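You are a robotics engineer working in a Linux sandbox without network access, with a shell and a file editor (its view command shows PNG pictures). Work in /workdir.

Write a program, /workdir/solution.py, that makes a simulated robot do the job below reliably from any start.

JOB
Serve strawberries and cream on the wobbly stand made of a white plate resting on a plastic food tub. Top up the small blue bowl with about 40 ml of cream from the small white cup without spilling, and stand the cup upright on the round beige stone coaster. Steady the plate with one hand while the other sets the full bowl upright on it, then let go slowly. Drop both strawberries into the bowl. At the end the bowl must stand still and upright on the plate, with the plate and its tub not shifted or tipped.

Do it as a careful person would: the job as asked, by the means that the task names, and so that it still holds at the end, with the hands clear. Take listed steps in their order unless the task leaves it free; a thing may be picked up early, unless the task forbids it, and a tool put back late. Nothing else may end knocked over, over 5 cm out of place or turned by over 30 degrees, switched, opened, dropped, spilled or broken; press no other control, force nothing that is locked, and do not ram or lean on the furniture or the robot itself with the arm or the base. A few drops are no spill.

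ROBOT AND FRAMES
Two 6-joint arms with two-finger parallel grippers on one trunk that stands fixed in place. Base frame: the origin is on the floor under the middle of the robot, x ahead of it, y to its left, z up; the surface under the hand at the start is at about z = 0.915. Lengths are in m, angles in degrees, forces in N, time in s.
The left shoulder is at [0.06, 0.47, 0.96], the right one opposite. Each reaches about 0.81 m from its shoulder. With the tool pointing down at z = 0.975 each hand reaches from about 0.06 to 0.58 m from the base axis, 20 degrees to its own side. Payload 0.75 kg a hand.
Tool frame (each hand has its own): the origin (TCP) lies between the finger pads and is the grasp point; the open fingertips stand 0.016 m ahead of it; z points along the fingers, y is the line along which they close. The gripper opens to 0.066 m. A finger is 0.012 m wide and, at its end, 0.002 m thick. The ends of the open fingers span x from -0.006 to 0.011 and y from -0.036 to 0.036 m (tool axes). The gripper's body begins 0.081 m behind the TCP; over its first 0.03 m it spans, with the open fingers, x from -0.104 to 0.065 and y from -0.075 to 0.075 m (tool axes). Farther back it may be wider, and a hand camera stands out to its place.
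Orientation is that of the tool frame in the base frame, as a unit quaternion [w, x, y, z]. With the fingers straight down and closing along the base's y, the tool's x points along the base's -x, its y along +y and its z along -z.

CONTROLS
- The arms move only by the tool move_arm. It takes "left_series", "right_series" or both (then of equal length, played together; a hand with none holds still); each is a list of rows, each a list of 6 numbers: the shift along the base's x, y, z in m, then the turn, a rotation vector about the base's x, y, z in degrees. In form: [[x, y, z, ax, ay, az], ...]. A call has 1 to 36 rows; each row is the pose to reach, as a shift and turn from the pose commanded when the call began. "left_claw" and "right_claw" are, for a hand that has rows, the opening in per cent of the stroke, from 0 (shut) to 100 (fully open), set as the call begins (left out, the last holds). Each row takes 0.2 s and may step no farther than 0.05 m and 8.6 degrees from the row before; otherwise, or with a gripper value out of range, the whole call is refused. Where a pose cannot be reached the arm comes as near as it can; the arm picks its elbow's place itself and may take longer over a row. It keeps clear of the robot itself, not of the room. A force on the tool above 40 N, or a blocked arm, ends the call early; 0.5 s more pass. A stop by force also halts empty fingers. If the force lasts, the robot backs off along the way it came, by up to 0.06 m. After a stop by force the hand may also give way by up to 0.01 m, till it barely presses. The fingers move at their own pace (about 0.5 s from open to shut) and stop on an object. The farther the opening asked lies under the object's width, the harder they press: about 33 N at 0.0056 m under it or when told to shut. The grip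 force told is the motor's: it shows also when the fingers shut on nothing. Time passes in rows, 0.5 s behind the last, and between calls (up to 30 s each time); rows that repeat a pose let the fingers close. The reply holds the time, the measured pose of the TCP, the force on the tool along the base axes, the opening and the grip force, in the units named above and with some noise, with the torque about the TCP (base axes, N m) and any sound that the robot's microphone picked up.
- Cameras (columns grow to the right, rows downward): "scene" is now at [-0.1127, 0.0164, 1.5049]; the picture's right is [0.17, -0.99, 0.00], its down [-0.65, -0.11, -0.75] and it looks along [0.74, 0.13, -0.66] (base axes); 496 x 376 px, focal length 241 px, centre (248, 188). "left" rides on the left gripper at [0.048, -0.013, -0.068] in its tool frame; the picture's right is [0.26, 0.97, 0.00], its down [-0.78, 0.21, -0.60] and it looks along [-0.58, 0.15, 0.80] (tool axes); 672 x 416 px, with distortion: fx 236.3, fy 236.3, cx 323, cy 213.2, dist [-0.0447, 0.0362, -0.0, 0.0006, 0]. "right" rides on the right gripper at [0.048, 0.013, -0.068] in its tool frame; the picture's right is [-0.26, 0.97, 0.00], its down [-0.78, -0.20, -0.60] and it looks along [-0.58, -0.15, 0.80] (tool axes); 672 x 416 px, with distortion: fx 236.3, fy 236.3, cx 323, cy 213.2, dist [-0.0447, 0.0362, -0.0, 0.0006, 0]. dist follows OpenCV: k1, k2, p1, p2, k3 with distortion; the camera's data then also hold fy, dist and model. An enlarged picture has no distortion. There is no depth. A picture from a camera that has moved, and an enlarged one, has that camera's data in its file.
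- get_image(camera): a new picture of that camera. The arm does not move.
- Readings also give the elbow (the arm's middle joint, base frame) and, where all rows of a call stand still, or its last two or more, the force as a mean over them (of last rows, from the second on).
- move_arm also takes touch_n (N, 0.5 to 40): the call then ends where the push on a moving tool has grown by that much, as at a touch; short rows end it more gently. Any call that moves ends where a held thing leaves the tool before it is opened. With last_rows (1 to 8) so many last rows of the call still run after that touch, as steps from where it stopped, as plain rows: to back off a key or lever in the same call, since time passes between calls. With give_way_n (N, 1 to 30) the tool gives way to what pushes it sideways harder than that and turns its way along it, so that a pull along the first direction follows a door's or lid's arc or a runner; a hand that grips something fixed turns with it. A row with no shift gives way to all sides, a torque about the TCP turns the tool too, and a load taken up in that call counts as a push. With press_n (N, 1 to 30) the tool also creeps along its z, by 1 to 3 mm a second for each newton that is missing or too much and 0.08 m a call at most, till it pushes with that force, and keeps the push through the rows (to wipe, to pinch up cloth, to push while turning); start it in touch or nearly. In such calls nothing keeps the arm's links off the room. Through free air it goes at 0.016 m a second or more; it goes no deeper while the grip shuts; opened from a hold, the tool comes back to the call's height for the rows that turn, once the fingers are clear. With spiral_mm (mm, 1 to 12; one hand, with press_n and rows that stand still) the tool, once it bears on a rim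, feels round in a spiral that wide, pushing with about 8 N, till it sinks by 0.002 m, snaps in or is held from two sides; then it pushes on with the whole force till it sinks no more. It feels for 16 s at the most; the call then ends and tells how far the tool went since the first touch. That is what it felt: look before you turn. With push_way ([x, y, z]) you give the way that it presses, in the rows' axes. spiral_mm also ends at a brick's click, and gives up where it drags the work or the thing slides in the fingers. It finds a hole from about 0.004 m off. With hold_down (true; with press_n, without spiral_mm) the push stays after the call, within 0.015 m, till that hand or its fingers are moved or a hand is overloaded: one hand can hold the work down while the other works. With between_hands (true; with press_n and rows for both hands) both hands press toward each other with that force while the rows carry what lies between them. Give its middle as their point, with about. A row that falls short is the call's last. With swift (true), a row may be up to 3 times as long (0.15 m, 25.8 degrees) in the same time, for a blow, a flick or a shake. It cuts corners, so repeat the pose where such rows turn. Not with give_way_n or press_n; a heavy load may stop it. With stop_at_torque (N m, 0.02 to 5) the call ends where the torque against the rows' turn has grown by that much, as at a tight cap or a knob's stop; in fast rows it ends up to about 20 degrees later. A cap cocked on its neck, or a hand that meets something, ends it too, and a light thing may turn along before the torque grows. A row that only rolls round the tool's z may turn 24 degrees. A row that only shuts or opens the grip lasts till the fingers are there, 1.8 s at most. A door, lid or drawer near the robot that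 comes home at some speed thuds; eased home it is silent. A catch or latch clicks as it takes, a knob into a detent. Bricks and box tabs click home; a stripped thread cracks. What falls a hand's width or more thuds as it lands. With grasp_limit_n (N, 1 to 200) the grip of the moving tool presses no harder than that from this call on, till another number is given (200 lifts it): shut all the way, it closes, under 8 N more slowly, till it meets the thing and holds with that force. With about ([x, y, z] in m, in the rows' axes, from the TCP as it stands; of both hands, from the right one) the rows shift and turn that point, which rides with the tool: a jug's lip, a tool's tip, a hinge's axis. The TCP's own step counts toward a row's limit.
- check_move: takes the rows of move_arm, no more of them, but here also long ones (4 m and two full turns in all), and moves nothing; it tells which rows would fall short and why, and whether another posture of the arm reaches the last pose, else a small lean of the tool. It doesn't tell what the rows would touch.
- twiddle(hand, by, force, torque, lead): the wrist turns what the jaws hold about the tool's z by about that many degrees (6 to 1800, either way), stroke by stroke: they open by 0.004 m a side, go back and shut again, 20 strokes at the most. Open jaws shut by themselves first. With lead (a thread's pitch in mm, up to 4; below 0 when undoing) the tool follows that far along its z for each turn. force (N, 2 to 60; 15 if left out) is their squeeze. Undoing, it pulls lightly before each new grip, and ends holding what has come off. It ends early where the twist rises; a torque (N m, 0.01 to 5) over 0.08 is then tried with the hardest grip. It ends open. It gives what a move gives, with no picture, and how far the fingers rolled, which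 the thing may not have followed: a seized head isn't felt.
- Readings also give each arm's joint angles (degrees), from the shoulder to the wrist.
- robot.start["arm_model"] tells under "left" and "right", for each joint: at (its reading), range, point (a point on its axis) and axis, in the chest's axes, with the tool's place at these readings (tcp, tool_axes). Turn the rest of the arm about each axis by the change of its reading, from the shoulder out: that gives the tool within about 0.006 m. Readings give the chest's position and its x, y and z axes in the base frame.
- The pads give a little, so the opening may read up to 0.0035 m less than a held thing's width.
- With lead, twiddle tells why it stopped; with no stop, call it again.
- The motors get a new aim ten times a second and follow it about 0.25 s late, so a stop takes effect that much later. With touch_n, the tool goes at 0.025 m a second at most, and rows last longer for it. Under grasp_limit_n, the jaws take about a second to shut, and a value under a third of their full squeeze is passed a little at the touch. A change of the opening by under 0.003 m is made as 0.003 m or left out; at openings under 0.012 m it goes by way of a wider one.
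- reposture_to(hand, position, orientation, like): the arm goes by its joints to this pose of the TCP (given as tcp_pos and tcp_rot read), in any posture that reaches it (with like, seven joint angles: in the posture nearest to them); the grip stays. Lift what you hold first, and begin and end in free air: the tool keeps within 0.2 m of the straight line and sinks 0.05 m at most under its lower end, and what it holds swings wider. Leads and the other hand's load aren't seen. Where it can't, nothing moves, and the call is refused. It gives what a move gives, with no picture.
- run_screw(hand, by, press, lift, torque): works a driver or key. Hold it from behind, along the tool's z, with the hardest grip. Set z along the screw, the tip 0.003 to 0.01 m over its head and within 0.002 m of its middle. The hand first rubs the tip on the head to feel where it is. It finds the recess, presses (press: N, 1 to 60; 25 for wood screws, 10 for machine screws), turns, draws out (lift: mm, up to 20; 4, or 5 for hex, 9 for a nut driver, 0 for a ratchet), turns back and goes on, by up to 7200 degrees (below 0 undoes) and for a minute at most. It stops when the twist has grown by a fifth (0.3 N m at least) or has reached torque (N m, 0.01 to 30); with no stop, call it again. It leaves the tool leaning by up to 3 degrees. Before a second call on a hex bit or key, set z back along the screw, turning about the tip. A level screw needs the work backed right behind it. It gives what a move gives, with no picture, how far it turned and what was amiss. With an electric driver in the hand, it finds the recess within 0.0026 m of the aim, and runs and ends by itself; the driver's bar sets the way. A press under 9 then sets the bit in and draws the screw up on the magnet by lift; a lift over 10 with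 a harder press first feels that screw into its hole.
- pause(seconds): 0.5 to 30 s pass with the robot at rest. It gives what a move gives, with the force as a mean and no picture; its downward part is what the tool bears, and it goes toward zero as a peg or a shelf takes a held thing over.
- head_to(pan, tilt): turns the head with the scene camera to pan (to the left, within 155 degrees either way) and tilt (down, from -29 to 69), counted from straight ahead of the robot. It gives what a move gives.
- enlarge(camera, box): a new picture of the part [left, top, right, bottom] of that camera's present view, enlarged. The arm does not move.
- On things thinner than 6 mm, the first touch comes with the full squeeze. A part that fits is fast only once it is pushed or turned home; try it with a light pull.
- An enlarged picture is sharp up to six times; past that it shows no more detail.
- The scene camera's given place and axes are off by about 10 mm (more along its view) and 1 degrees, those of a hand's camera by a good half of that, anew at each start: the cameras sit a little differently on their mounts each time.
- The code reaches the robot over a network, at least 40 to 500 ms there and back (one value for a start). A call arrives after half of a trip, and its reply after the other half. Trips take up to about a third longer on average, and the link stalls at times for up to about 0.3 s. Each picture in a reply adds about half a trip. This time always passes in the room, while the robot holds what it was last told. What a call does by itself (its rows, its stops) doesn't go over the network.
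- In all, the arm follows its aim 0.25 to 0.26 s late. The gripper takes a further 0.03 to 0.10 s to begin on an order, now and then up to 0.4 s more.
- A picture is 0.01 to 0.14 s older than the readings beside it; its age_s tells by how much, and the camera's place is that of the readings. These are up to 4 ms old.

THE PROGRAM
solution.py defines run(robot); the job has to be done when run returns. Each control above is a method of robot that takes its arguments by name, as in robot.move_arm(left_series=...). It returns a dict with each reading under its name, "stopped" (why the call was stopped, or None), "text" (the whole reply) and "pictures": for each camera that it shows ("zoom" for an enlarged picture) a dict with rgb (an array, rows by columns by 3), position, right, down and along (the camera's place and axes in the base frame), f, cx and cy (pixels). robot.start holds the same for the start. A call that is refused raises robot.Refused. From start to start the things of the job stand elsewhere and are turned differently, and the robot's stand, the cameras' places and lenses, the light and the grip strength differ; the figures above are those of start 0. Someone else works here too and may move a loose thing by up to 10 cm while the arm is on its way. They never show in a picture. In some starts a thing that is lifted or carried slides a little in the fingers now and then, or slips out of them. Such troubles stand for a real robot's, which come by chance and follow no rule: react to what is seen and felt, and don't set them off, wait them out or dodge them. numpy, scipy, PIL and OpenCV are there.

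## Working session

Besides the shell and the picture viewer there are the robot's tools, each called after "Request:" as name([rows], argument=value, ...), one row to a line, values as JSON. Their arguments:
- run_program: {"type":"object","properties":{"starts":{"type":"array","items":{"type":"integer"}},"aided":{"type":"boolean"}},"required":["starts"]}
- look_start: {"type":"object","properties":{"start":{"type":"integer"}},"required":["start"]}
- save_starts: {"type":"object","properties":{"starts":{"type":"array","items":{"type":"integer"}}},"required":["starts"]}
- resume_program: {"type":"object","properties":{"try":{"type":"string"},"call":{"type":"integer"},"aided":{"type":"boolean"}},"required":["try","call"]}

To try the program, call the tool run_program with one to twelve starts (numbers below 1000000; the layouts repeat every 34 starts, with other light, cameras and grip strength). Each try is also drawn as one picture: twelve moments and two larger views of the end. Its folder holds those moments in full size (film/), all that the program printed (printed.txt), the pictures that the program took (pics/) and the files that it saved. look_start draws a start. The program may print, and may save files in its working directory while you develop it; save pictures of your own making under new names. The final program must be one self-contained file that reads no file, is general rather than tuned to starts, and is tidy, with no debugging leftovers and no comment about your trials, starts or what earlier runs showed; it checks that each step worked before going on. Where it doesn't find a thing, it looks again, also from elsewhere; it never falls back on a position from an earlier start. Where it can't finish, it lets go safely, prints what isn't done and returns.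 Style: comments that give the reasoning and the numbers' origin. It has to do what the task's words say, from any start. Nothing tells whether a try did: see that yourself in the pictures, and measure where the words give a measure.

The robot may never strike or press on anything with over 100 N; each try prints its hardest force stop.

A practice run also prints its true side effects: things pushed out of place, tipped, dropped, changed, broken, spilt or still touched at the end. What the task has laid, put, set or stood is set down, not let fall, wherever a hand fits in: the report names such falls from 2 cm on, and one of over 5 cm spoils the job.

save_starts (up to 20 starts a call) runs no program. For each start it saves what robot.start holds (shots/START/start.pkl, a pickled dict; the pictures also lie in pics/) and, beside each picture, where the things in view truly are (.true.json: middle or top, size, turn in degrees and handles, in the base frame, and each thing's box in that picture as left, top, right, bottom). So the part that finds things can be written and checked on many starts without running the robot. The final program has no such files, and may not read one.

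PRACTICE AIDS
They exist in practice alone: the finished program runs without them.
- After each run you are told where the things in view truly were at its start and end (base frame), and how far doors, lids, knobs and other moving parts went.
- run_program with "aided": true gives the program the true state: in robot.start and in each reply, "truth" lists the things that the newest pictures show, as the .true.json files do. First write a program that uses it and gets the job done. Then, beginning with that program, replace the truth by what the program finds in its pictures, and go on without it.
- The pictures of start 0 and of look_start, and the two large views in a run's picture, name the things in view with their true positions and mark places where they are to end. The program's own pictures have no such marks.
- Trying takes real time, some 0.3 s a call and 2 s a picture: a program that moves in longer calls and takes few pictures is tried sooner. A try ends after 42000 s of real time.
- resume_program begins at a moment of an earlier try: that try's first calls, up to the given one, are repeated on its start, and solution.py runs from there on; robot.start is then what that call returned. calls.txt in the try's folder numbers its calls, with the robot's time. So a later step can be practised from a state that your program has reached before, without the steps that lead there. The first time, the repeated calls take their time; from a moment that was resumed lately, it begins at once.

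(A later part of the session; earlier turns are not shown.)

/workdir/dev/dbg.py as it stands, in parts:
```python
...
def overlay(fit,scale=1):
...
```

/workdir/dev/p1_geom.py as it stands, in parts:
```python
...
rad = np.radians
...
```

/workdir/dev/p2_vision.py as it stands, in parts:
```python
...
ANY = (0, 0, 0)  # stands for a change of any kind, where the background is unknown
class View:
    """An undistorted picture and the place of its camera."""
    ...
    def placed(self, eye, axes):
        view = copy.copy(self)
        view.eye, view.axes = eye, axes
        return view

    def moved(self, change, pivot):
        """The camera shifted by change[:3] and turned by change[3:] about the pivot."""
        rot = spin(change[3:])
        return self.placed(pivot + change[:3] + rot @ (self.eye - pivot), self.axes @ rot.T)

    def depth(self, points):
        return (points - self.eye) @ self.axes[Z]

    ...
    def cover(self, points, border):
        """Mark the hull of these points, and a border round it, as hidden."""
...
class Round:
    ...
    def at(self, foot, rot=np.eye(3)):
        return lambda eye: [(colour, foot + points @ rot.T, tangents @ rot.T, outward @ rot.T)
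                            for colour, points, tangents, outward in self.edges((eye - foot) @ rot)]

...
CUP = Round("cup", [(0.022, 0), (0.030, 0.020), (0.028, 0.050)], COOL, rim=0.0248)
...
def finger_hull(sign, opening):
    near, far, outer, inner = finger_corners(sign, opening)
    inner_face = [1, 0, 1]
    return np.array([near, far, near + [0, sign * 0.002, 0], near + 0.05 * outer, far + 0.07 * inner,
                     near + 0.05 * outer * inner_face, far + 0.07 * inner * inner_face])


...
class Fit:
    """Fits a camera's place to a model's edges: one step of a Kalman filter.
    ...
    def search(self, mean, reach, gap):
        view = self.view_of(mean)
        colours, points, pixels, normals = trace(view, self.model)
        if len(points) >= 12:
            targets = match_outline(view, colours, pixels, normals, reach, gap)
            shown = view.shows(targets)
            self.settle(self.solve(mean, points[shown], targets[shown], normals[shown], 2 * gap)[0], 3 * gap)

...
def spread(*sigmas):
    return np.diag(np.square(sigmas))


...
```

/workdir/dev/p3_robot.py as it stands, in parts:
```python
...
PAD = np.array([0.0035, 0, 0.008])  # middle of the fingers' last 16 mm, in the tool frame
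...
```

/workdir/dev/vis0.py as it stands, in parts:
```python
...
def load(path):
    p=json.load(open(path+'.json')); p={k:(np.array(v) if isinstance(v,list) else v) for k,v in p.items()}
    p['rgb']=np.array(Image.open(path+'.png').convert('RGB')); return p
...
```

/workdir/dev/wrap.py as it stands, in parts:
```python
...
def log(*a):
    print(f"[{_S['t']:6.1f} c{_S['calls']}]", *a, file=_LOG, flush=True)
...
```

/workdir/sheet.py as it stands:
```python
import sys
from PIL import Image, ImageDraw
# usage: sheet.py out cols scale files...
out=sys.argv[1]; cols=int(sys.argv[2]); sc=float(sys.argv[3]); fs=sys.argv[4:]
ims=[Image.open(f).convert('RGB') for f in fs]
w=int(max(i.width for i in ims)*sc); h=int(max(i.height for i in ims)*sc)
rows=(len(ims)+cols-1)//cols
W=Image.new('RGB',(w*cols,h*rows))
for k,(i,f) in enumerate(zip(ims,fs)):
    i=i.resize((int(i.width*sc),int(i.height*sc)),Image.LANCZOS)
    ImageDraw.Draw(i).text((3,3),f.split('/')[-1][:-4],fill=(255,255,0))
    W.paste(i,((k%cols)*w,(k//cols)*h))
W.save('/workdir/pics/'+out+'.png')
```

View /workdir/pics/a.png

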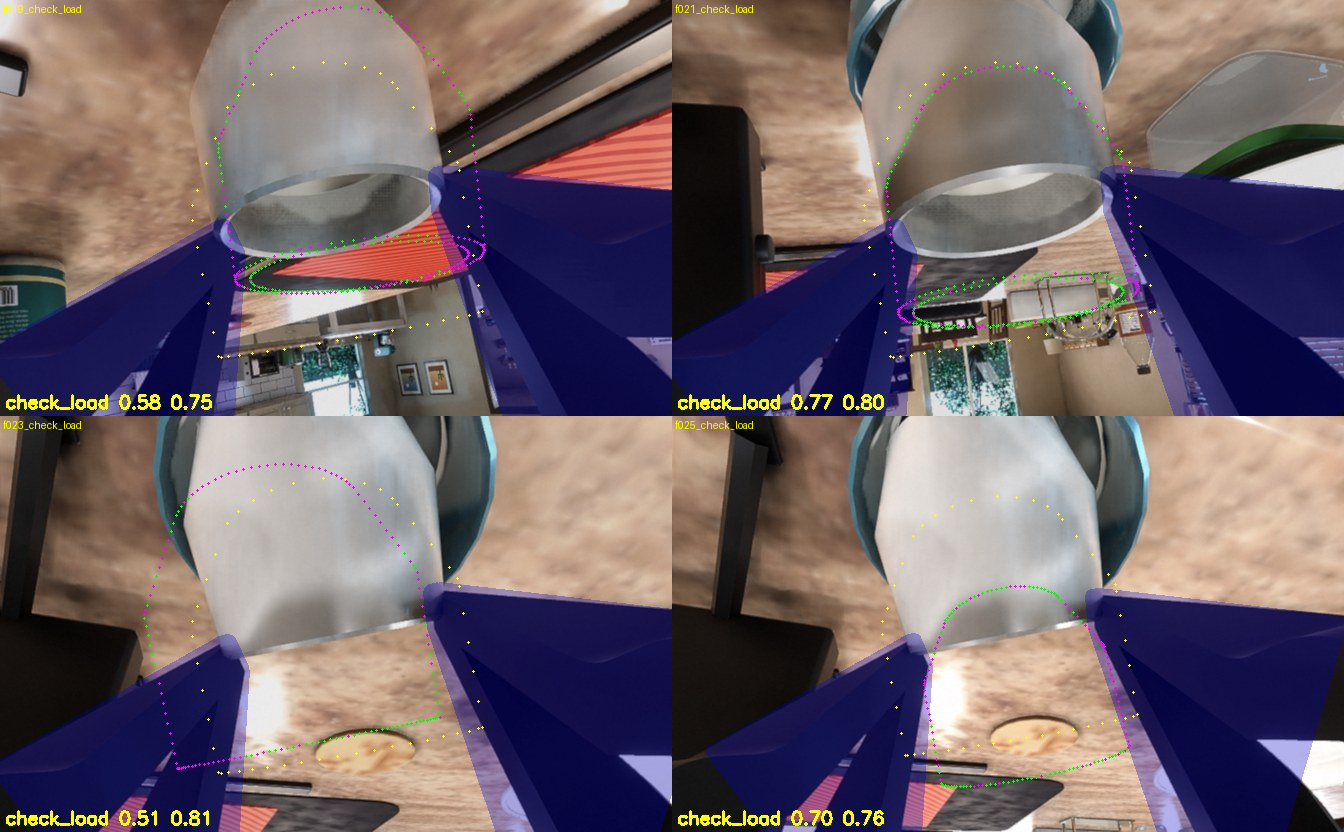

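```bash
cd /workdir && for d in runs/016_* runs/017_*; do echo "$d"; grep -A1 "check_load sup" $d/log.txt | grep -v "^--" | awk '/check_load sup/{ s=$0; sub(/.*f[0-9][0-9][0-9] check_load/,"",s); match($0,/f[0-9][0-9][0-9]/); f=substr($0,RSTART,RLENGTH); getline n; w=n; sub(/.*load /,"",w); sub(/ .*/,"",w); print "  " f, w, s }' | sed 's/ seen / /; s/ score / /; s/ sup / /' ; done | head -230
```

```text
runs/016_start0
  f020 0.0554  0.99 0.69 0.25/0.25 chi 0 d [ 0.7 -0.4 -1. ] [ 0.1 -0.7 -0.1]
  f021 0.0554  1.00 0.69 0.25/0.25 chi 0 d [ 0.6 -0.4 -1. ] [ 0.1 -0.7 -0.2]
  f024 0.0554  1.00 0.69 0.25/0.25 chi 0 d [ 0.6 -0.4 -0.7] [ 0.2 -0.1 -0.3]
  f026 0.0554  0.99 0.69 0.26/0.26 chi 0 d [ 0.6 -0.4 -1. ] [ 0.1 -0.6 -0.2]
  f031 0.0554  0.99 0.69 0.23/0.23 chi 0 d [ 0.6 -0.4 -0.9] [ 0.2 -0.3 -0.2]
  f033 0.0554  0.94 0.69 0.22/0.22 chi 0 d [ 0.6 -0.3 -0.9] [ 0.2 -0.2 -0.2]
  f054 0.0036  0.95 0.68 0.23/0.15 chi 1 d [-2.6 -1.4  1.8] [-0.6  0.5  0.1]
  f055 0.0036  0.99 0.70 0.26/0.12 chi 1 d [-0.8 -0.4 -0.4] [ 1.8  0.9 -1.2]
  f056 0.0036  0.99 0.70 0.25/0.25 chi 0 d [0.4 0.4 0.5] [ 0.8 -0.1 -0.4]
  f058 0.0036  0.95 0.71 0.23/0.23 chi 0 d [-0.1  0.4 -0.5] [ 0.4 -0.  -0.1]
  f060 0.0036  0.98 0.71 0.25/0.24 chi 0 d [0.1 0.1 0.1] [ 0.8 -0.  -0.4]
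runs/016_start17
  f021 0.0577  0.89 0.70 0.24/0.17 chi 0 d [-0.8 -0.5  1.2] [ 0.   0.5 -0.1]
  f022 0.0577  0.94 0.70 0.23/0.23 chi 0 d [ 0.  -0.  -0.2] [-0.   0.2 -0. ]
  f026 0.0574  0.97 0.67 0.22/0.22 chi 0 d [ 0.1  0.1 -1. ] [ 0.3 -2.5 -0.2]
  f028 0.0574  0.95 0.69 0.25/0.24 chi 0 d [-0.  -0.1 -0.2] [-0.4 -0.3  0.3]
  f033 0.0574  0.89 0.69 0.20/0.20 chi 0 d [-0.  -0.2 -0.2] [-0.5  0.5  0.4]
  f035 0.0574  1.00 0.68 0.25/0.24 chi 0 d [ 0.  -0.  -0.9] [-0.1 -1.6  0.1]
  f058 0.0025  0.95 0.68 0.24/0.23 chi 2 d [-0.8 -1.7  0.9] [-1.5  0.2  0.8]
  f059 0.0025  0.95 0.68 0.24/0.23 chi 2 d [-0.9 -1.8  0.8] [-1.4  0.3  0.6]
  f060 0.0025  0.97 0.68 0.23/0.22 chi 2 d [-1.  -1.7  0.5] [-1.6  0.6  0.6]
  f062 0.0025  0.92 0.68 0.19/0.17 chi 2 d [-1.1 -1.8  0.4] [-1.7  0.6  0.7]
  f064 0.0025  1.00 0.68 0.25/0.21 chi 2 d [-0.9 -1.7  0.6] [-1.4  0.4  0.5]
runs/016_start2
  f020 0.0551  0.96 0.68 0.24/0.24 chi 0 d [ 1.  -0.6 -1.5] [ 0.1 -1.6 -0.1]
  f021 0.0551  0.96 0.68 0.22/0.20 chi 0 d [ 1.  -0.5 -2. ] [ 0.1 -0.5 -0.2]
  f025 0.0551  0.98 0.69 0.24/0.20 chi 0 d [ 0.9 -0.5 -2. ] [ 0.1 -0.4 -0.1]
  f027 0.0551  0.99 0.69 0.25/0.25 chi 0 d [ 0.  -0.  -0.2] [-0.  -0.4  0. ]
  f032 0.0548  0.92 0.68 0.22/0.21 chi 0 d [ 0.  -0.1  0.3] [-0.5 -1.2  0.6]
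  f034 0.0548  0.92 0.69 0.20/0.20 chi 0 d [ 0. -0.  0.] [-0.   0.2  0. ]
  f057 0.0029  0.87 0.67 0.20/0.16 chi 2 d [ 0.5 -1.7  1. ] [-1.7 -0.9  1. ]
  f058 0.0029  0.95 0.67 0.23/0.22 chi 0 d [-0.7 -0.5 -0.8] [-0.9  0.6  0.5]
  f059 0.0029  0.95 0.67 0.23/0.23 chi 1 d [-1.1 -0.4 -1.2] [-1.2  1.4  0.6]
  f061 0.0029  0.86 0.67 0.18/0.18 chi 1 d [-1.3 -0.1 -2. ] [-1.4  1.1  0.8]
  f063 0.0029  0.98 0.67 0.23/0.23 chi 0 d [-0.7 -0.3 -0.5] [-0.5  0.9  0.2]
runs/016_start25
  f019 0.0573  0.98 0.70 0.25/0.15 chi 0 d [-1.   0.5 -1.6] [-0.2 -0.2  0.3]
  f020 0.0573  1.00 0.69 0.25/0.25 chi 0 d [-0.  -0.   0.2] [ 0.   0.5 -0. ]
  f023 0.0573  0.95 0.71 0.25/0.25 chi 0 d [-0.  -0.  -0.2] [ 0.1 -0.4 -0.1]
  f025 0.0573  0.99 0.71 0.27/0.27 chi 0 d [-0.1  0.  -0.1] [ 0.1 -0.2 -0.1]
  f029 0.0573  1.00 0.69 0.23/0.23 chi 0 d [-0.1 -0.   0.1] [ 0.1  0.2 -0.1]
  f031 0.0573  0.96 0.70 0.24/0.24 chi 0 d [-0.1  0.1 -0. ] [ 0.1 -0.1 -0.1]
  f052 0.0056  0.88 0.49 0.14/0.14 chi 1 d [-0.3 -1.   0.2] [-0.5 -0.7  0.3]
  f053 0.0056  0.84 0.55 0.14/0.14 chi 10 d [-2.2  2.6 -6.1] [-3.7  0.3  2.2]
  f054 0.0056  0.91 0.49 0.15/0.15 chi 0 d [-0.  -0.9  0.1] [-0.3 -1.2  0.2]
  f056 0.0056  0.93 0.49 0.13/0.13 chi 0 d [-0.1 -0.8  0.6] [ 0.1 -0.8 -0.1]
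  f058 0.0056  0.98 0.49 0.17/0.17 chi 2 d [-0.4 -2.1  0.2] [-1.2 -0.3  0.7]
  f060 0.0056  0.96 0.49 0.16/0.16 chi 2 d [-0.4 -2.   0.3] [-1.1 -0.2  0.6]
  f067 0.0056  0.67 0.65 0.13/0.10 chi 47 d [ -3.7   7.7 -13.1] [-5.5  1.1  2.7]
  f069 0.0056  0.97 0.49 0.16/0.16 chi 2 d [-0.4 -2.   0.3] [-0.9 -0.1  0.5]
  f071 0.0056  0.94 0.51 0.16/0.16 chi 2 d [-0.5 -2.1  0.3] [-0.9 -0.1  0.5]
  f078 0.0056  0.84 0.51 0.13/0.13 chi 1 d [-0.9 -0.2 -1.6] [-1.2 -0.5  0.8]
  f080 0.0056  1.00 0.49 0.18/0.18 chi 2 d [-0.7 -2.1  0.1] [-0.9 -0.6  0.5]
  f082 0.0056  0.99 0.49 0.18/0.18 chi 2 d [-0.7 -2.1  0.1] [-0.9 -0.6  0.5]
  f089 0.0056  0.97 0.48 0.16/0.11 chi 2 d [-0.8 -2.   0.5] [-0.7 -0.   0.2]
  f091 0.0056  0.97 0.48 0.17/0.17 chi 0 d [-0.4 -0.4 -0.7] [-0.6  0.1  0.3]
  f093 0.0056  0.95 0.48 0.17/0.17 chi 0 d [-0.4 -0.5 -0.7] [-0.6  0.1  0.3]
  f100 0.0056  0.78 0.65 0.13/0.12 chi 7 d [ 3.3  3.6 -1.1] [ 1.3  1.2 -0.4]
  f102 0.0056  0.95 0.48 0.15/0.15 chi 0 d [-0.2 -0.3 -0.3] [-0.3  0.1  0.2]
  f104 0.0056  0.94 0.48 0.14/0.14 chi 0 d [-0.1 -0.3 -0.1] [-0.2  0.1  0.1]
  f111 0.0052  0.96 0.54 0.17/0.17 chi 0 d [-0.3 -0.4 -1.2] [-0.5  1.8  0.3]
  f113 0.0052  0.96 0.54 0.19/0.18 chi 0 d [-0.2 -0.4 -1.1] [-0.4  1.7  0.3]
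  f115 0.0052  0.81 0.67 0.17/0.17 chi 36 d [ -2.7   7.2 -11.3] [-3.9  2.7  2.1]
  f116 0.0052  0.97 0.54 0.20/0.18 chi 0 d [-0.2 -0.3 -1.2] [-0.3  1.8  0.2]
runs/016_start30
  f018 0.055  0.95 0.66 0.23/0.19 chi 0 d [-0.7 -0.1  2.4] [ 0.1 -0.1 -0.1]
  f019 0.055  1.00 0.67 0.24/0.24 chi 0 d [0.1 0.  0.3] [ 0.1  0.7 -0.2]
  f022 0.055  1.00 0.67 0.25/0.18 chi 0 d [-0.6 -0.1 -0.3] [-0.3  3.2  0.3]
  f024 0.055  0.97 0.67 0.24/0.24 chi 0 d [0.  0.  0.3] [ 0.   0.6 -0. ]
  f029 0.0548  0.89 0.66 0.18/0.13 chi 0 d [-0.7 -0.1 -0.3] [ 0.5  2.1 -0.5]
  f031 0.0548  0.97 0.67 0.24/0.24 chi 0 d [ 0.  -0.   0.4] [-0.6  0.5  0.6]
  f052 0.0053  0.98 0.67 0.25/0.24 chi 1 d [ 0.3 -1.2  0. ] [-0.6 -0.1  0.3]
  f053 0.0053  0.98 0.67 0.25/0.22 chi 1 d [ 0.2 -1.3  0. ] [-0.6 -0.   0.4]
  f054 0.0  0.62 1.00 0.16/0.08 chi 248 d [-28.4  10.5 -47.8] [-18.8   9.5   9.3]
  f061 the  0.42 0.62 0.07/0.06 chi 12 d [-2.9  3.2 -6.2] [-2.5 -6.8  1.9]
  f076 0.005  0.92 0.65 0.22/0.20 chi 1 d [-0.1 -1.4  1.4] [-0.8 -0.3  0.4]
  f077 0.005  0.93 0.65 0.23/0.21 chi 2 d [-0.2 -1.6  0.9] [-1.4 -0.2  0.6]
  f078 0.0047  0.98 0.65 0.23/0.18 chi 2 d [-0.3 -1.7  0.5] [-1.8  0.   0.9]
  f080 0.004  0.88 0.65 0.18/0.04 chi 3 d [ 1.9  0.4 -0.6] [-2.8  0.8  2. ]
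  f082 0.004  0.90 0.65 0.20/0.19 chi 1 d [-0.8 -0.9 -0.6] [-1.4  0.5  0.7]
runs/016_start33
  f019 0.0549  0.99 0.68 0.25/0.25 chi 0 d [ 0.3  0.1 -1.5] [ 0.4 -1.5 -0.4]
  f020 0.0549  1.00 0.68 0.25/0.25 chi 0 d [ 0.2  0.1 -1.5] [ 0.4 -1.5 -0.4]
  f024 0.0549  0.98 0.69 0.25/0.24 chi 0 d [ 0.3  0.3 -2.1] [ 0.5 -0.5 -0.6]
  f026 0.0549  0.99 0.69 0.25/0.25 chi 1 d [ 0.3  0.3 -2.2] [ 0.6 -0.6 -0.7]
  f031 0.0546  0.99 0.68 0.23/0.22 chi 0 d [ 0.4  0.2 -2. ] [ 0.5 -0.1 -0.6]
  f033 0.0546  0.94 0.67 0.21/0.21 chi 0 d [ 0.3  0.1 -0.8] [ 0.6 -0.1 -0.8]
  f056 0.0055  0.94 0.68 0.23/0.23 chi 2 d [-0.3 -1.3  0.2] [-1.7 -0.1  1. ]
  f057 0.0055  0.96 0.68 0.24/0.23 chi 2 d [-0.4 -1.6  0.1] [-2.  -0.1  1.1]
  f058 0.0055  0.96 0.68 0.23/0.22 chi 2 d [-0.6 -1.4  0.2] [-1.8  0.4  0.9]
  f060 0.0055  0.89 0.68 0.20/0.18 chi 2 d [-0.6 -1.3 -0.2] [-1.9  0.2  1. ]
  f062 0.0055  0.91 0.68 0.21/0.20 chi 2 d [-0.4 -1.5  0.4] [-1.5 -0.   0.8]
runs/016_start5
  f020 0.0566  0.98 0.71 0.27/0.20 chi 1 d [ 0.9  0.8 -0.4] [ 0.4 -1.8 -0.4]
  f021 0.0566  1.00 0.71 0.27/0.25 chi 0 d [-0.1  0.1 -0.2] [ 0.4 -0.4 -0.5]
  f025 0.0566  0.94 0.72 0.26/0.25 chi 1 d [0.  0.2 0.2] [ 0.7  1.7 -1. ]
  f027 0.0566  1.00 0.69 0.24/0.23 chi 0 d [ 0.   0.1 -0.3] [ 0.1  1.3 -0.1]
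  f032 0.0564  0.99 0.70 0.26/0.26 chi 0 d [-0.1  0.1  0. ] [ 0.2  0.  -0.3]
  f034 0.0564  0.91 0.69 0.21/0.21 chi 0 d [0.1 0.  0.3] [ 0.2  2.5 -0.3]
  f058 0.0053  0.97 0.66 0.24/0.23 chi 3 d [-0.1 -2.2  1. ] [-1.2 -0.3  0.7]
  f059 0.0053  0.99 0.66 0.24/0.23 chi 3 d [-0.2 -2.2  0.9] [-1.2 -0.3  0.6]
  f060 0.0053  0.93 0.67 0.23/0.21 chi 2 d [-0.3 -2.1  1.2] [-1.   0.2  0.3]
  f062 0.0053  0.87 0.68 0.19/0.17 chi 3 d [-0.6 -2.2  1. ] [-1.   0.4  0.4]
  f064 0.0053  0.97 0.67 0.24/0.18 chi 2 d [-0.4 -2.1  1. ] [-0.7 -0.2  0.2]
runs/016_start6
  f022 0.0555  0.99 0.70 0.26/0.24 chi 0 d [-1.3 -0.3  0.2] [-0.1  0.1  0.1]
  f023 0.0555  1.00 0.68 0.25/0.24 chi 0 d [-1.3 -0.4  1.9] [-0.2  0.6  0.1]
  f026 0.0555  0.99 0.70 0.25/0.15 chi 0 d [-1.3 -0.3  0.2] [-0.1  0.2  0. ]
  f028 0.0555  1.00 0.68 0.26/0.26 chi 0 d [-0.  0. -0.] [ 0.  0. -0.]
  f032 0.0555  0.98 0.69 0.23/0.23 chi 0 d [-0.  -0.  -0.1] [-0.   0.2  0. ]
  f034 0.0555  0.99 0.69 0.25/0.25 chi 0 d [-0.  -0.  -0.1] [ 0.   0.1 -0. ]
  f055 0.0024  0.96 0.53 0.18/0.18 chi 1 d [-0.4  1.5  0.1] [0.1 0.3 0. ]
  f056 0.0024  0.97 0.53 0.19/0.19 chi 1 d [-0.3  1.5  0.2] [-0.   0.3  0.2]
  f057 0.0024  0.93 0.53 0.18/0.12 chi 1 d [0.  1.4 0.3] [-0.4  0.2  0.3]
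  f059 0.0024  0.99 0.53 0.18/0.18 chi 0 d [-0.4  0.2 -0.1] [ 0.2  0.1 -0.1]
  f061 0.0024  0.96 0.53 0.18/0.18 chi 0 d [0.  0.1 0.1] [ 0.  -0.2  0. ]
runs/017_start11
  f031 0.057  0.95 0.69 0.24/0.23 chi 0 d [ 0.3  0.5 -0.6] [-0.1 -1.5  0.1]
  f032 0.057  0.95 0.67 0.22/0.22 chi 0 d [ 0.2  0.4 -0.2] [ 0.  -0.9  0. ]
  f035 0.057  0.99 0.68 0.26/0.25 chi 0 d [ 0.4  0.7 -1.2] [ 0.1 -0.2 -0.1]
  f037 0.057  0.98 0.67 0.24/0.24 chi 0 d [0.2 0.4 0.3] [ 0.1 -0.2 -0.1]
  f041 0.0552  0.90 0.70 0.22/0.13 chi 2 d [-1.9  0.9  0.8] [ 1.9  0.2 -1.9]
  f043 0.0552  0.91 0.70 0.23/0.23 chi 0 d [-0.1  0.2 -0.6] [ 0.7 -1.  -0.8]
  f064 0.0055  0.93 0.67 0.23/0.23 chi 1 d [-0.  -1.2 -0.5] [-1.   0.2  0.6]
  f065 0.0055  0.97 0.67 0.24/0.24 chi 1 d [ 0.3 -1.1 -0.5] [-0.7 -0.3  0.5]
  f066 0.0055  0.96 0.67 0.24/0.24 chi 1 d [ 0.1 -1.1 -0.4] [-0.8  0.3  0.5]
  f068 0.0048  0.93 0.68 0.21/0.13 chi 1 d [-0.7 -1.  -1.5] [ 0.1  3.3 -0.1]
  f070 0.0048  0.97 0.68 0.22/0.22 chi 0 d [-0.2 -0.1 -0.2] [-0.1 -0.4  0.1]
runs/017_start12
  f020 0.0568  0.96 0.68 0.25/0.25 chi 0 d [ 0.2  0.4 -0.9] [-0.  -1.8  0.1]
  f021 0.0568  0.98 0.68 0.23/0.23 chi 0 d [ 0.2  0.4 -0.9] [ 0.1 -1.5 -0. ]
  f025 0.0568  0.96 0.69 0.25/0.24 chi 0 d [ 0.2  0.5 -1. ] [ 0.1 -0.4 -0. ]
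  f027 0.0568  0.99 0.69 0.25/0.25 chi 0 d [ 0.2  0.4 -0.9] [-0.2 -1.7  0.3]
  f032 0.0568  0.94 0.68 0.22/0.22 chi 0 d [ 0.2  0.4 -0.8] [ 0.1 -1.4  0. ]
  f034 0.0568  0.98 0.69 0.24/0.24 chi 0 d [ 0.1  0.6 -1. ] [ 0.3 -2.  -0.3]
  f059 0.0056  0.92 0.70 0.23/0.23 chi 1 d [ 0.  -1.   0.3] [-0.8  0.5  0.4]
  f060 0.0052  0.94 0.71 0.25/0.25 chi 1 d [-0.2 -1.2 -0.2] [-1.1  0.5  0.6]
  f061 0.0052  0.98 0.71 0.24/0.24 chi 1 d [-0.2 -1.   0.1] [-0.8  0.6  0.4]
  f063 0.0052  0.96 0.71 0.22/0.22 chi 1 d [-0.5 -1.  -0.6] [-1.   0.6  0.5]
  f065 0.0052  0.93 0.71 0.24/0.24 chi 1 d [-0.5 -1.3 -0.3] [-1.   0.7  0.5]
runs/017_start13
  f020 0.055  0.98 0.67 0.24/0.24 chi 0 d [-1.  -0.5  0.9] [ 0.4 -1.3 -0.4]
  f021 0.055  0.96 0.67 0.23/0.22 chi 0 d [-1.  -0.5  0.8] [ 0.3 -1.3 -0.4]
  f023 0.055  1.00 0.67 0.25/0.25 chi 0 d [-0.9 -0.4  0. ] [ 0.6 -0.6 -0.6]
  f025 0.055  0.98 0.68 0.24/0.17 chi 0 d [-1.  -0.4 -0. ] [ 0.5 -0.7 -0.6]
  f029 0.055  1.00 0.67 0.21/0.21 chi 0 d [0.1 0.1 0.2] [ 0.1  0.5 -0.1]
  f031 0.055  1.00 0.67 0.24/0.24 chi 0 d [0.  0.1 0.1] [ 0.1  0.3 -0.1]
  f050 0.0054  0.95 0.70 0.24/0.15 chi 4 d [ 0.9 -2.6  0.6] [-1.9 -0.3  1.2]
  f051 0.0054  0.97 0.70 0.25/0.25 chi 0 d [-0.2 -0.2 -0.3] [-0.2  0.1  0.1]
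  f052 0.0054  0.94 0.70 0.23/0.23 chi 0 d [-0.5 -0.2 -0.5] [-0.3  0.6  0.1]
  f054 0.0055  0.91 0.69 0.20/0.20 chi 0 d [-0.6 -0.3 -0.4] [-0.1  0.8 -0. ]
  f056 0.0055  0.96 0.70 0.23/0.23 chi 0 d [-0.4 -0.3 -0.4] [ 0.1  0.3 -0.1]
runs/017_start14
  f019 0.0565  1.00 0.69 0.26/0.25 chi 0 d [-0.2  0.6 -1.7] [ 0.1 -0.5 -0. ]
  f020 0.0565  0.98 0.69 0.24/0.23 chi 0 d [-0.2  0.6 -1.1] [ 0.1 -1.2 -0.1]
  f023 0.0565  0.99 0.69 0.26/0.26 chi 0 d [-0.2  0.6 -1.5] [ 0.  -0.2  0.1]
  f025 0.0565  0.94 0.68 0.24/0.24 chi 1 d [-0.1  0.1  1.1] [-1.2  2.   1.5]
  f030 0.0564  0.98 0.69 0.23/0.23 chi 0 d [-0.2  0.6 -1.1] [ 0.2 -1.2 -0.1]
  f032 0.0564  0.99 0.69 0.24/0.23 chi 0 d [-0.2  0.7 -1.2] [ 0.2  0.3 -0.1]
  f053 0.004  0.98 0.65 0.25/0.11 chi 6 d [ 1.7 -2.3 -0.4] [-3.3 -0.8  1.6]
  f054 0.004  1.00 0.65 0.25/0.25 chi 0 d [-0.3 -0.4 -0.4] [-0.6  0.2  0.3]
  f055 0.004  1.00 0.65 0.23/0.23 chi 0 d [-0.4 -0.5 -0.6] [-0.9  0.3  0.3]
  f057 0.004  0.94 0.65 0.19/0.19 chi 0 d [-0.4 -0.4 -0.7] [-0.6  0.2  0.3]
  f059 0.004  0.97 0.65 0.24/0.24 chi 0 d [-0.4 -0.5 -0.7] [-0.6  0.2  0.3]
runs/017_start25
  f039 0.0566  0.95 0.69 0.24/0.23 chi 0 d [-0.5  0.6 -1.2] [-0.1 -0.8  0.2]
  f040 0.0566  0.99 0.68 0.24/0.22 chi 0 d [-0.5  0.6 -1. ] [-0.  -0.3  0.1]
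  f043 0.0555  0.94 0.68 0.24/0.15 chi 1 d [-2.1  0.7 -0.1] [ 0.6 -0.8 -0.5]
  f045 0.0555  0.99 0.68 0.24/0.24 chi 0 d [0.  0.  0.2] [-0.   0.5  0. ]
  f049 0.0555  1.00 0.68 0.23/0.23 chi 0 d [-0.  -0.   0.4] [-0.1  0.9  0.1]
  f051 0.0555  1.00 0.69 0.24/0.23 chi 0 d [-0.  -0.   0.5] [ 0.  -0.4 -0. ]
  f073 0.0056  0.86 0.56 0.15/0.11 chi 8 d [-2.7  2.  -5.8] [-4.   0.4  2.2]
  f074 0.0056  0.97 0.51 0.17/0.14 chi 11 d [ 1.1 -4.3  4.9] [ 1.9 -0.5 -1.3]
  f075 0.0056  1.00 0.49 0.18/0.18 chi 0 d [-0.  -0.2  0.1] [-0.2  0.1  0.1]
  f077 0.0044  0.91 0.62 0.15/0.07 chi 3 d [ 3.6 -0.1 -3.7] [1.  4.9 0.4]
  f079 0.0044  0.95 0.62 0.21/0.19 chi 1 d [-2.1 -0.2  0.8] [-0.4  3.  -0.3]
runs/017_start3
  f020 0.0571  1.00 0.67 0.24/0.24 chi 0 d [ 0.4  0.2 -0.8] [ 0.3 -1.5 -0.3]
  f021 0.0571  1.00 0.67 0.24/0.24 chi 0 d [ 0.4  0.1 -0.7] [ 0.3 -1.2 -0.3]
  f026 0.0569  0.96 0.68 0.24/0.23 chi 0 d [ 0.3  0.2 -0.7] [ 0.4 -1.3 -0.4]
  f028 0.0569  0.99 0.67 0.25/0.25 chi 0 d [ 0.3  0.1 -0.6] [ 0.4 -1.1 -0.4]
  f033 0.0567  0.93 0.68 0.22/0.22 chi 1 d [ 0.3  0.4 -1.6] [ 0.1 -3.  -0. ]
  f035 0.0567  0.96 0.67 0.23/0.23 chi 0 d [ 0.4  0.2 -0.9] [-0.1 -0.1  0.1]
  f059 0.0027  0.95 0.67 0.23/0.21 chi 3 d [-0.4 -2.4  0.8] [-1.4 -0.7  0.8]
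  f060 0.0027  0.96 0.66 0.24/0.21 chi 3 d [-0.2 -2.2  1.1] [-1.  -0.9  0.4]
  f061 0.0027  0.98 0.67 0.25/0.21 chi 4 d [-0.9 -2.6  0.4] [-1.9  0.3  0.8]
  f063 0.0027  0.88 0.66 0.19/0.19 chi 0 d [ 0.3 -0.1  0.1] [ 0.3 -0.2 -0.1]
  f065 0.0027  0.97 0.66 0.22/0.22 chi 0 d [ 0.4  0.1 -0. ] [ 0.4 -0.8 -0.2]
runs/017_start4
  f020 0.0585  0.97 0.72 0.25/0.25 chi 1 d [ 0.6  0.9 -1.9] [ 0.3 -2.1 -0.3]
  f021 0.0585  0.95 0.72 0.24/0.23 chi 1 d [ 0.6  0.9 -1.9] [ 0.8 -0.2 -0.8]
  f024 0.0585  0.99 0.72 0.27/0.24 chi 1 d [ 0.5  1.  -2.2] [ 0.3 -0.9 -0.3]
  f026 0.0585  0.94 0.69 0.24/0.24 chi 0 d [ 0.5  0.8 -0.4] [ 0.4 -0.4 -0.3]
  f031 0.0585  0.93 0.72 0.22/0.17 chi 2 d [ 0.6  1.2 -2.1] [ 1.3 -1.2 -1.4]
  f033 0.0585  0.91 0.72 0.23/0.23 chi 0 d [-0.1  0.   0.2] [ 0.1  0.5 -0.1]
  f055 0.0043  0.95 0.68 0.24/0.18 chi 5 d [-0.2 -2.7  0.8] [-2.5 -0.3  1.5]
  f056 0.0043  0.99 0.68 0.25/0.25 chi 1 d [-0.6 -0.6 -0.9] [-1.   0.4  0.6]
  f057 0.0043  0.98 0.68 0.23/0.23 chi 1 d [-0.7 -0.4 -1.1] [-1.1  0.6  0.6]
  f059 0.0043  0.80 0.68 0.17/0.16 chi 1 d [-0.9 -0.4 -1.8] [-1.6  0.6  1. ]
  f061 0.0043  0.90 0.68 0.22/0.22 chi 0 d [-0.4 -0.3 -0.8] [-0.9  0.4  0.5]
runs/017_start40
  f021 0.0554  0.98 0.67 0.24/0.24 chi 0 d [-0.5 -0.9  0.3] [ 0.1 -0.9 -0.3]
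  f022 0.0554  0.94 0.67 0.22/0.22 chi 0 d [-0.6 -0.9  0.4] [ 0.1 -1.  -0.3]
  f025 0.0554  1.00 0.67 0.25/0.25 chi 1 d [-0.5 -1.   0.2] [ 0.2 -1.  -0.4]
  f027 0.0554  0.93 0.67 0.22/0.22 chi 0 d [-0.6 -0.9  0.5] [ 0.1 -0.6 -0.3]
  f031 0.0552  0.98 0.66 0.22/0.22 chi 0 d [-0.6 -0.9  0.3] [ 0.2 -0.6 -0.4]
  f033 0.0552  0.99 0.66 0.23/0.23 chi 0 d [-0.6 -0.8  0.2] [ 0.3 -0.8 -0.4]
  f054 0.0024  0.97 0.52 0.19/0.18 chi 1 d [-1.5  1.6  0.9] [ 0.8  0.8 -0.3]
  f055 0.0024  0.96 0.52 0.19/0.18 chi 1 d [-1.4  1.5  0.9] [ 0.8  0.7 -0.1]
  f056 0.0024  0.83 0.52 0.15/0.15 chi 1 d [-1.   1.4  0.9] [0.4 0.5 0. ]
  f058 0.0024  0.89 0.53 0.16/0.16 chi 1 d [-0.6  1.3  1. ] [ 0.4 -0.2 -0. ]
  f060 0.0024  0.93 0.53 0.18/0.17 chi 1 d [-1.   1.5  0.9] [ 0.6  0.2 -0. ]
runs/017_start5
  f021 0.0053  0.97 0.66 0.24/0.22 chi 1 d [ 0.4 -1.4  0.5] [-0.8 -0.6  0.4]
  f022 0.0053  0.97 0.67 0.24/0.24 chi 1 d [ 0.3 -1.4  0.5] [-0.8 -0.6  0.5]
  f023 0.0053  0.91 0.67 0.22/0.21 chi 1 d [ 0.4 -1.3  0.5] [-0.8 -0.5  0.5]
  f024 0.0053  0.97 0.67 0.23/0.23 chi 1 d [ 0.3 -1.4  0.4] [-0.8 -0.5  0.4]
  f025 0.0053  0.95 0.67 0.23/0.23 chi 1 d [ 0.4 -1.3  0.6] [-0.7 -0.6  0.4]
  f033 0.0564  0.98 0.71 0.27/0.26 chi 0 d [-0.1  0.7 -0.5] [ 0.1 -2.2  0. ]
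  f034 0.0564  0.98 0.71 0.26/0.25 chi 1 d [-0.2  0.8 -0.5] [ 0.8 -2.2 -0.9]
  f038 0.0564  0.99 0.69 0.26/0.26 chi 0 d [-0.2  0.7 -0.3] [-0.4 -1.7  0.6]
  f040 0.0564  0.97 0.70 0.25/0.25 chi 0 d [-0.2  0.7  0.2] [ 0.5 -0.8 -0.5]
  f045 0.0561  0.99 0.69 0.24/0.24 chi 0 d [-0.   0.7 -0.3] [ 0.3  0.2 -0.2]
  f047 0.0561  0.94 0.72 0.24/0.23 chi 2 d [-0.1  1.  -0.4] [ 1.6 -1.  -1.9]
  f071 0.0053  0.95 0.68 0.24/0.24 chi 1 d [ 0.  -1.7  1. ] [-0.5 -0.4  0.2]
  f072 0.0053  0.95 0.68 0.24/0.24 chi 2 d [ 0.  -1.9  1. ] [-0.6 -0.4  0.3]
  f073 0.0053  1.00 0.68 0.25/0.25 chi 2 d [ 0.1 -1.8  1.1] [-0.6 -0.1  0.2]
  f075 0.0053  0.91 0.68 0.20/0.20 chi 2 d [-0.  -1.9  1.1] [-0.6  0.2  0.2]
  f077 0.0053  0.98 0.68 0.24/0.24 chi 2 d [ 0.1 -1.7  1.1] [-0.4 -0.4  0.2]
```

```bash
cd /workdir && ls runs/017_start7/pics | head -30; ls runs/017_start7/*.pkl; cat runs/017_start7/pics/044*.json | head -c 900; echo; cat dev/v8.py; cat dev/dbg.py; sed -n 38,48p runs/017_start7/calls.txt | cut -c1-200; nproc
```

```text
000_left.json
000_left.png
000_right.json
000_right.png
000_scene.json
000_scene.png
010_scene.json
010_scene.png
011_zoom.json
011_zoom.png
012_zoom.json
012_zoom.png
013_zoom.json
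013_zoom.png
014_zoom.json
014_zoom.png
015_zoom.json
015_zoom.png
016_zoom.json
016_zoom.png
017_zoom.json
017_zoom.png
018_zoom.json
018_zoom.png
019_zoom.json
019_zoom.png
020_zoom.json
020_zoom.png
021_zoom.json
021_zoom.png
runs/017_start7/state_c22_top_up_bowl.pkl
runs/017_start7/state_c24_make_room_to_pour.pkl
runs/017_start7/state_c44_pour.pkl
runs/017_start7/state_c63_make_room_to_pour.pkl
runs/017_start7/state_c63_pour.pkl
runs/017_start7/state_c63_top_up_bowl.pkl
runs/017_start7/state_c85_make_room_to_pour.pkl
runs/017_start7/state_c85_top_up_bowl.pkl
runs/017_start7/state_c91_make_room_to_pour.pkl
runs/017_start7/state_c91_top_up_bowl.pkl
runs/017_start7/state_c97_make_room_to_pour.pkl
runs/017_start7/state_c97_top_up_bowl.pkl
{"position": [0.5793, -0.2783, 0.9821], "right": [0.7485, 0.6417, 0.1671], "down": [0.006, -0.2585, 0.966], "along": [0.6632, -0.722, -0.1972], "f": 473.9, "cx": 326.9, "cy": 355.7, "age_s": 0.034}
exec(open('v5.py').read().split("ims=[]; which")[0])
R='../runs/009_start16/pics/'
cases=[(s,zooms(s)[1],CUP,0) for s in (0,5,6,10,12,30)]+[(16,R+'014_zoom',CUP,0),(16,R+'070_zoom',CUP,1),(0,'../runs/006_start0/pics/007_zoom',CUP,1)]+[(s,zooms(s)[1],BOWL,0) for s in (0,5,6,10,12,30)]+[(16,n,BOWL,0) for n in(R+'013_zoom',R+'183_zoom','../runs/012_start16/pics/121_zoom','../runs/012_start16/pics/120_zoom','../runs/011_start16/pics/131_zoom')]
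for s,n,T,hand in cases:
    v=View(vis0.load(n)); p=foot(s,T)
    f=Fit(lambda x:v.moved(x,v.eye),T.at(p),np.zeros(6),spread(.03,.03,.012,*[.05 if hand else .017]*3),.05*v.focal/v.depth(p),T.rough,4)
    I=CUP_INSIDE if T is CUP else BOWL_INSIDE
    l=cream_level(f.view_of(f.mean),p,I); print(s,T.name,round(f.support,2),l and round(l*1000,2),l and round(volume(I,.003,l)*1e6,1))
import vis0
def overlay(fit,scale=1):
    v=fit.view_of(fit.mean); im=np.ascontiguousarray(v.rgb.copy()); im[v.covered>0]=im[v.covered>0]//2+np.uint8([0,0,60])
    c,p,px0,n=trace(fit.view_of(fit.prior),fit.model)
    for u in px0[::2]:
        if np.all(np.abs(u)<5000): cv2.circle(im,tuple(int(round(x)) for x in u),1,(255,255,0),-1)
    c,p,px,n=trace(v,fit.model)
    if len(p):
        per=1e-3*v.focal/np.median(v.depth(p)); fine=getattr(fit,'fine',1.5); d,f=nearest_edges(v,c,px,n,fine,per); good=(f>0)&(np.abs(d)<.7*fine)
        for u,g in zip(px,good):
            if np.all(np.abs(u)<5000): cv2.circle(im,tuple(int(round(x)) for x in u),1,(0,255,0) if g else (255,0,255),-1)
    cv2.putText(im,f'{fit.support:.2f} {fit.seen:.2f}',(5,im.shape[0]-8),0,.6,(255,255,0),2)
    return im
38 45.8 s enlarge
39 48.7 s move_arm
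40 51.0 s move_arm
41 51.1 s enlarge
42 53.9 s move_arm
43 55.2 s move_arm
44 55.3 s enlarge
45 61.9 s move_arm
46 67.4 s move_arm
47 67.5 s enlarge
48 67.8 s enlarge
2
```

```bash
cd /workdir && python3 sheet.py a 3 0.66 runs/017_start25/f017* runs/017_start25/f018* runs/017_start25/f028* runs/017_start11/f018* runs/017_start11/f019* runs/017_start11/f030*; grep "sight_cup" runs/017_*/log.txt | awk '{print $1,$4,$5,$6,$7,$8,$9,$10,$11,$12,$13,$14}' | sed 's/runs.017_//; s/.log.txt:\[//' | awk '{printf "%s | ", $0; if (NR%2==0) print ""}' | cut -c1-170
```

```text
start11 f016 sight_cup sup 0.76 seen 1.00 score 0.27/0.06 chi 1 d | start11 f017 sight_cup sup 0.73 seen 1.00 score 0.25/0.24 chi 0 d | 
start11 f018 sight_cup sup 0.70 seen 1.00 score 0.21/0.21 chi 2 d | start11 f019 sight_cup sup 0.59 seen 1.00 score 0.18/0.18 chi 0 d | 
start11 f028 sight_cup sup 0.85 seen 1.00 score 0.31/0.30 chi 0 d | start11 f029 sight_cup sup 0.77 seen 1.00 score 0.27/0.26 chi 0 d | 
start11 f030 sight_cup sup 0.73 seen 1.00 score 0.23/0.22 chi 1 d | start11 f045 sight_cup sup 0.78 seen 0.85 score 0.21/0.05 chi 2 d | 
start12 f016 sight_cup sup 0.86 seen 1.00 score 0.31/0.06 chi 0 d | start12 f017 sight_cup sup 0.76 seen 1.00 score 0.26/0.25 chi 0 d | 
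start12 f018 sight_cup sup 0.81 seen 1.00 score 0.25/0.18 chi 2 d | start12 f019 sight_cup sup 0.76 seen 1.00 score 0.23/0.23 chi 1 d | 
start12 f036 sight_cup sup 0.85 seen 0.79 score 0.21/0.09 chi 1 d | start13 f016 sight_cup sup 0.88 seen 1.00 score 0.31/0.03 chi 0 d | 
start13 f017 sight_cup sup 0.79 seen 1.00 score 0.27/0.26 chi 0 d | start13 f018 sight_cup sup 0.68 seen 1.00 score 0.21/0.17 chi 2 d | 
start13 f019 sight_cup sup 0.70 seen 1.00 score 0.21/0.21 chi 1 d | start13 f033 sight_cup sup 0.84 seen 0.81 score 0.21/0.06 chi 1 d | 
start14 f016 sight_cup sup 0.88 seen 1.00 score 0.33/0.21 chi 0 d | start14 f017 sight_cup sup 0.78 seen 1.00 score 0.28/0.26 chi 0 d | 
start14 f018 sight_cup sup 0.75 seen 1.00 score 0.24/0.24 chi 1 d | start14 f034 sight_cup sup 0.78 seen 0.81 score 0.21/0.09 chi 1 d | 
start25 f016 sight_cup sup 0.82 seen 1.00 score 0.29/0.06 chi 1 d | start25 f017 sight_cup sup 0.73 seen 1.00 score 0.26/0.25 chi 0 d | 
start25 f018 sight_cup sup 0.59 seen 1.00 score 0.20/0.20 chi 1 d | start25 f026 sight_cup sup 0.79 seen 1.00 score 0.28/0.28 chi 0 d | 
start25 f027 sight_cup sup 0.72 seen 1.00 score 0.25/0.25 chi 0 d | start25 f028 sight_cup sup 0.58 seen 1.00 score 0.19/0.18 chi 1 d | 
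start25 f036 sight_cup sup 0.77 seen 1.00 score 0.28/0.27 chi 0 d | start25 f037 sight_cup sup 0.73 seen 1.00 score 0.26/0.25 chi 0 d | 
start25 f038 sight_cup sup 0.60 seen 1.00 score 0.20/0.17 chi 1 d | start25 f053 sight_cup sup 0.78 seen 0.79 score 0.20/0.15 chi 1 d | 
start3 f017 sight_cup sup 0.87 seen 1.00 score 0.31/0.06 chi 0 d | start3 f018 sight_cup sup 0.79 seen 1.00 score 0.27/0.26 chi 0 d | 
start3 f019 sight_cup sup 0.71 seen 1.00 score 0.23/0.19 chi 2 d | start3 f037 sight_cup sup 0.75 seen 0.82 score 0.21/0.08 chi 1 d | 
start4 f016 sight_cup sup 0.75 seen 1.00 score 0.25/0.07 chi 1 d | start4 f017 sight_cup sup 0.76 seen 1.00 score 0.26/0.25 chi 0 d | 
start4 f018 sight_cup sup 0.75 seen 1.00 score 0.22/0.18 chi 1 d | start4 f019 sight_cup sup 0.68 seen 1.00 score 0.21/0.20 chi 1 d | 
start4 f035 sight_cup sup 0.90 seen 0.82 score 0.22/0.08 chi 1 d | start40 f017 sight_cup sup 0.82 seen 1.00 score 0.28/0.03 chi 1 d | 
start40 f018 sight_cup sup 0.83 seen 1.00 score 0.28/0.28 chi 0 d | start40 f019 sight_cup sup 0.75 seen 1.00 score 0.25/0.25 chi 0 d | 
start40 f020 sight_cup sup 0.73 seen 1.00 score 0.24/0.24 chi 0 d | start40 f035 sight_cup sup 0.80 seen 0.81 score 0.22/0.17 chi 2 d | 
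start5 f029 sight_cup sup 0.82 seen 1.00 score 0.30/0.11 chi 0 d | start5 f030 sight_cup sup 0.73 seen 1.00 score 0.25/0.25 chi 0 d | 
start5 f031 sight_cup sup 0.79 seen 1.00 score 0.26/0.25 chi 2 d | start5 f032 sight_cup sup 0.82 seen 1.00 score 0.26/0.26 chi 1 d | 
start5 f049 sight_cup sup 0.85 seen 0.82 score 0.23/0.07 chi 1 d | start7 f015 sight_cup sup 0.88 seen 1.00 score 0.30/0.04 chi 0 d | 
start7 f016 sight_cup sup 0.87 seen 1.00 score 0.29/0.29 chi 0 d | start7 f017 sight_cup sup 0.76 seen 1.00 score 0.25/0.25 chi 0 d | 
start8 f016 sight_cup sup 0.94 seen 1.00 score 0.34/0.05 chi 1 d | start8 f017 sight_cup sup 0.81 seen 1.00 score 0.29/0.28 chi 0 d | 
start8 f018 sight_cup sup 0.69 seen 1.00 score 0.25/0.24 chi 0 d | start8 f019 sight_cup sup 0.67 seen 1.00 score 0.24/0.23 chi 0 d | 
start8 f036 sight_cup sup 0.79 seen 0.80 score 0.20/0.05 chi 2 d | start9 f017 sight_cup sup 0.92 seen 1.00 score 0.34/0.07 chi 0 d | 
start9 f018 sight_cup sup 0.82 seen 1.00 score 0.29/0.29 chi 0 d | start9 f019 sight_cup sup 0.79 seen 1.00 score 0.25/0.23 chi 1 d | 
start9 f020 sight_cup sup 0.74 seen 1.00 score 0.26/0.25 chi 1 d | start9 f035 sight_cup sup 0.81 seen 0.84 score 0.22/0.10 chi 1 d | 
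```

View /workdir/pics/a.png

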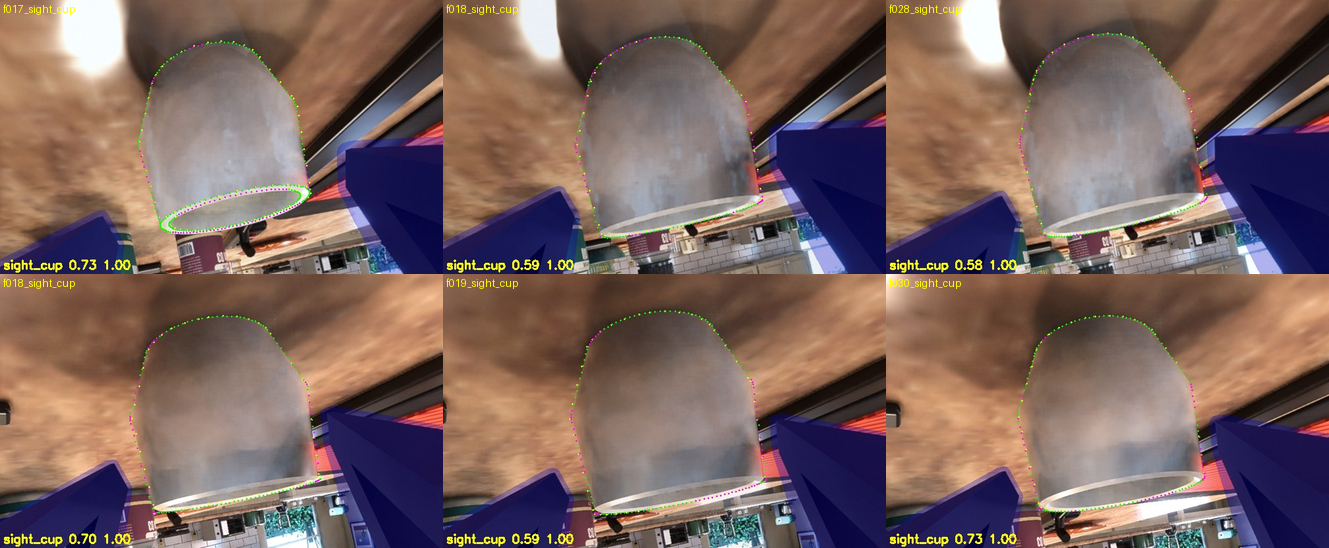

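```bash
cd /workdir && cat > dev/l1.py <<'EOF'
import time,sys,glob,re,pickle,json
exec(''.join(open(f).read() for f in('p1_geom.py','p2_vision.py','p3_robot.py')))
exec(open('dbg.py').read())
np.set_printoptions(precision=1,suppress=True,linewidth=200)
def cases(run):
    st=[pickle.load(open(f,'rb')) for f in sorted(glob.glob(run+'/state_c*_pour.pkl'),key=lambda f:int(re.search(r'_c(\d+)',f)[1])) if 'room' not in f]
    if not st: return
    a=st[0]['arms'][1]; L=open(run+'/log.txt').read().split('\n')
    for i,l in enumerate(L):
        m=re.search(r'c(\d+)\]\s+f\d+ check_load',l)
        n=m and re.search(r'load ([\d.]+) \[([^\]]*)\]',L[i+1])
        if n and float(n[1])>.04:
            v=View(vis0.load(f'{run}/pics/{int(m[1]):03d}_zoom')).placed(*a['cams'][1])
            for s in(-1,1): v.cover(finger_hull(s,float(n[1])),.001)
            yield int(m[1]),v,a['ld'][1],a['ld'][2]
def wide(v,shape,foot,rot,tries=24):
    model=lambda eye:[(ANY,*e[1:]) for e in shape.at(foot,rot)(eye)]
    up=np.append(rot[:,Z]*[1,0,1],np.zeros(3))
    return Fit(lambda x:v.moved(x,PAD),model,.012*up,spread(.005,.0015,.005,*rad([2,14,2]))+np.outer(up,up)*.011**2,.012*v.focal/v.depth(foot+rot[:,Z]*.025),shape.rough,tries)
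if __name__=='__main__':
    ims=[]
    for c,v,foot,rot in cases('../runs/017_start7'):
        t=time.time(); f=wide(v,CUP,foot,rot); print(c,round(f.support,2),round(f.seen,2),round(f.score,2),f.mean[:3]*1000,np.degrees(f.mean[3:]),round(time.time()-t,1)); ims.append(overlay(f))
    ims+=[ims[0]*0]*(-len(ims)%3)
    cv2.imwrite('../pics/a.png',cv2.resize(np.vstack([np.hstack(ims[i:i+3]) for i in range(0,len(ims),3)]),None,fx=.66,fy=.66,interpolation=cv2.INTER_AREA)[...,::-1])
EOF
cd dev && python3 l1.py
```

```text
41 0.73 0.93 0.21 [ -6.7   2.7 -34. ] [-1.1  5.6 -0.6] 2.1
44 0.93 0.89 0.31 [ -0.    0.3 -28.9] [-0.2 -0.2 -0. ] 0.2
48 0.96 0.68 0.25 [-1.  -0.5  2.1] [-0.9  0.9  0.7] 0.1Traceback (most recent call last):
  File "/workdir/dev/l1.py", line 22, in <module>
    for c,v,foot,rot in cases('../runs/017_start7'):
                        ~~~~~^^^^^^^^^^^^^^^^^^^^^^
  File "/workdir/dev/l1.py", line 13, in cases
    v=View(vis0.load(f'{run}/pics/{int(m[1]):03d}_zoom')).placed(*a['cams'][1])
           ~~~~~~~~~^^^^^^^^^^^^^^^^^^^^^^^^^^^^^^^^^^^^
  File "/workdir/dev/vis0.py", line 6, in load
    p=json.load(open(path+'.json')); p={k:(np.array(v) if isinstance(v,list) else v) for k,v in p.items()}
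                ~~~~^^^^^^^^^^^^^^
FileNotFoundError: [Errno 2] No such file or directory: '../runs/017_start7/pics/052_zoom.json'
```

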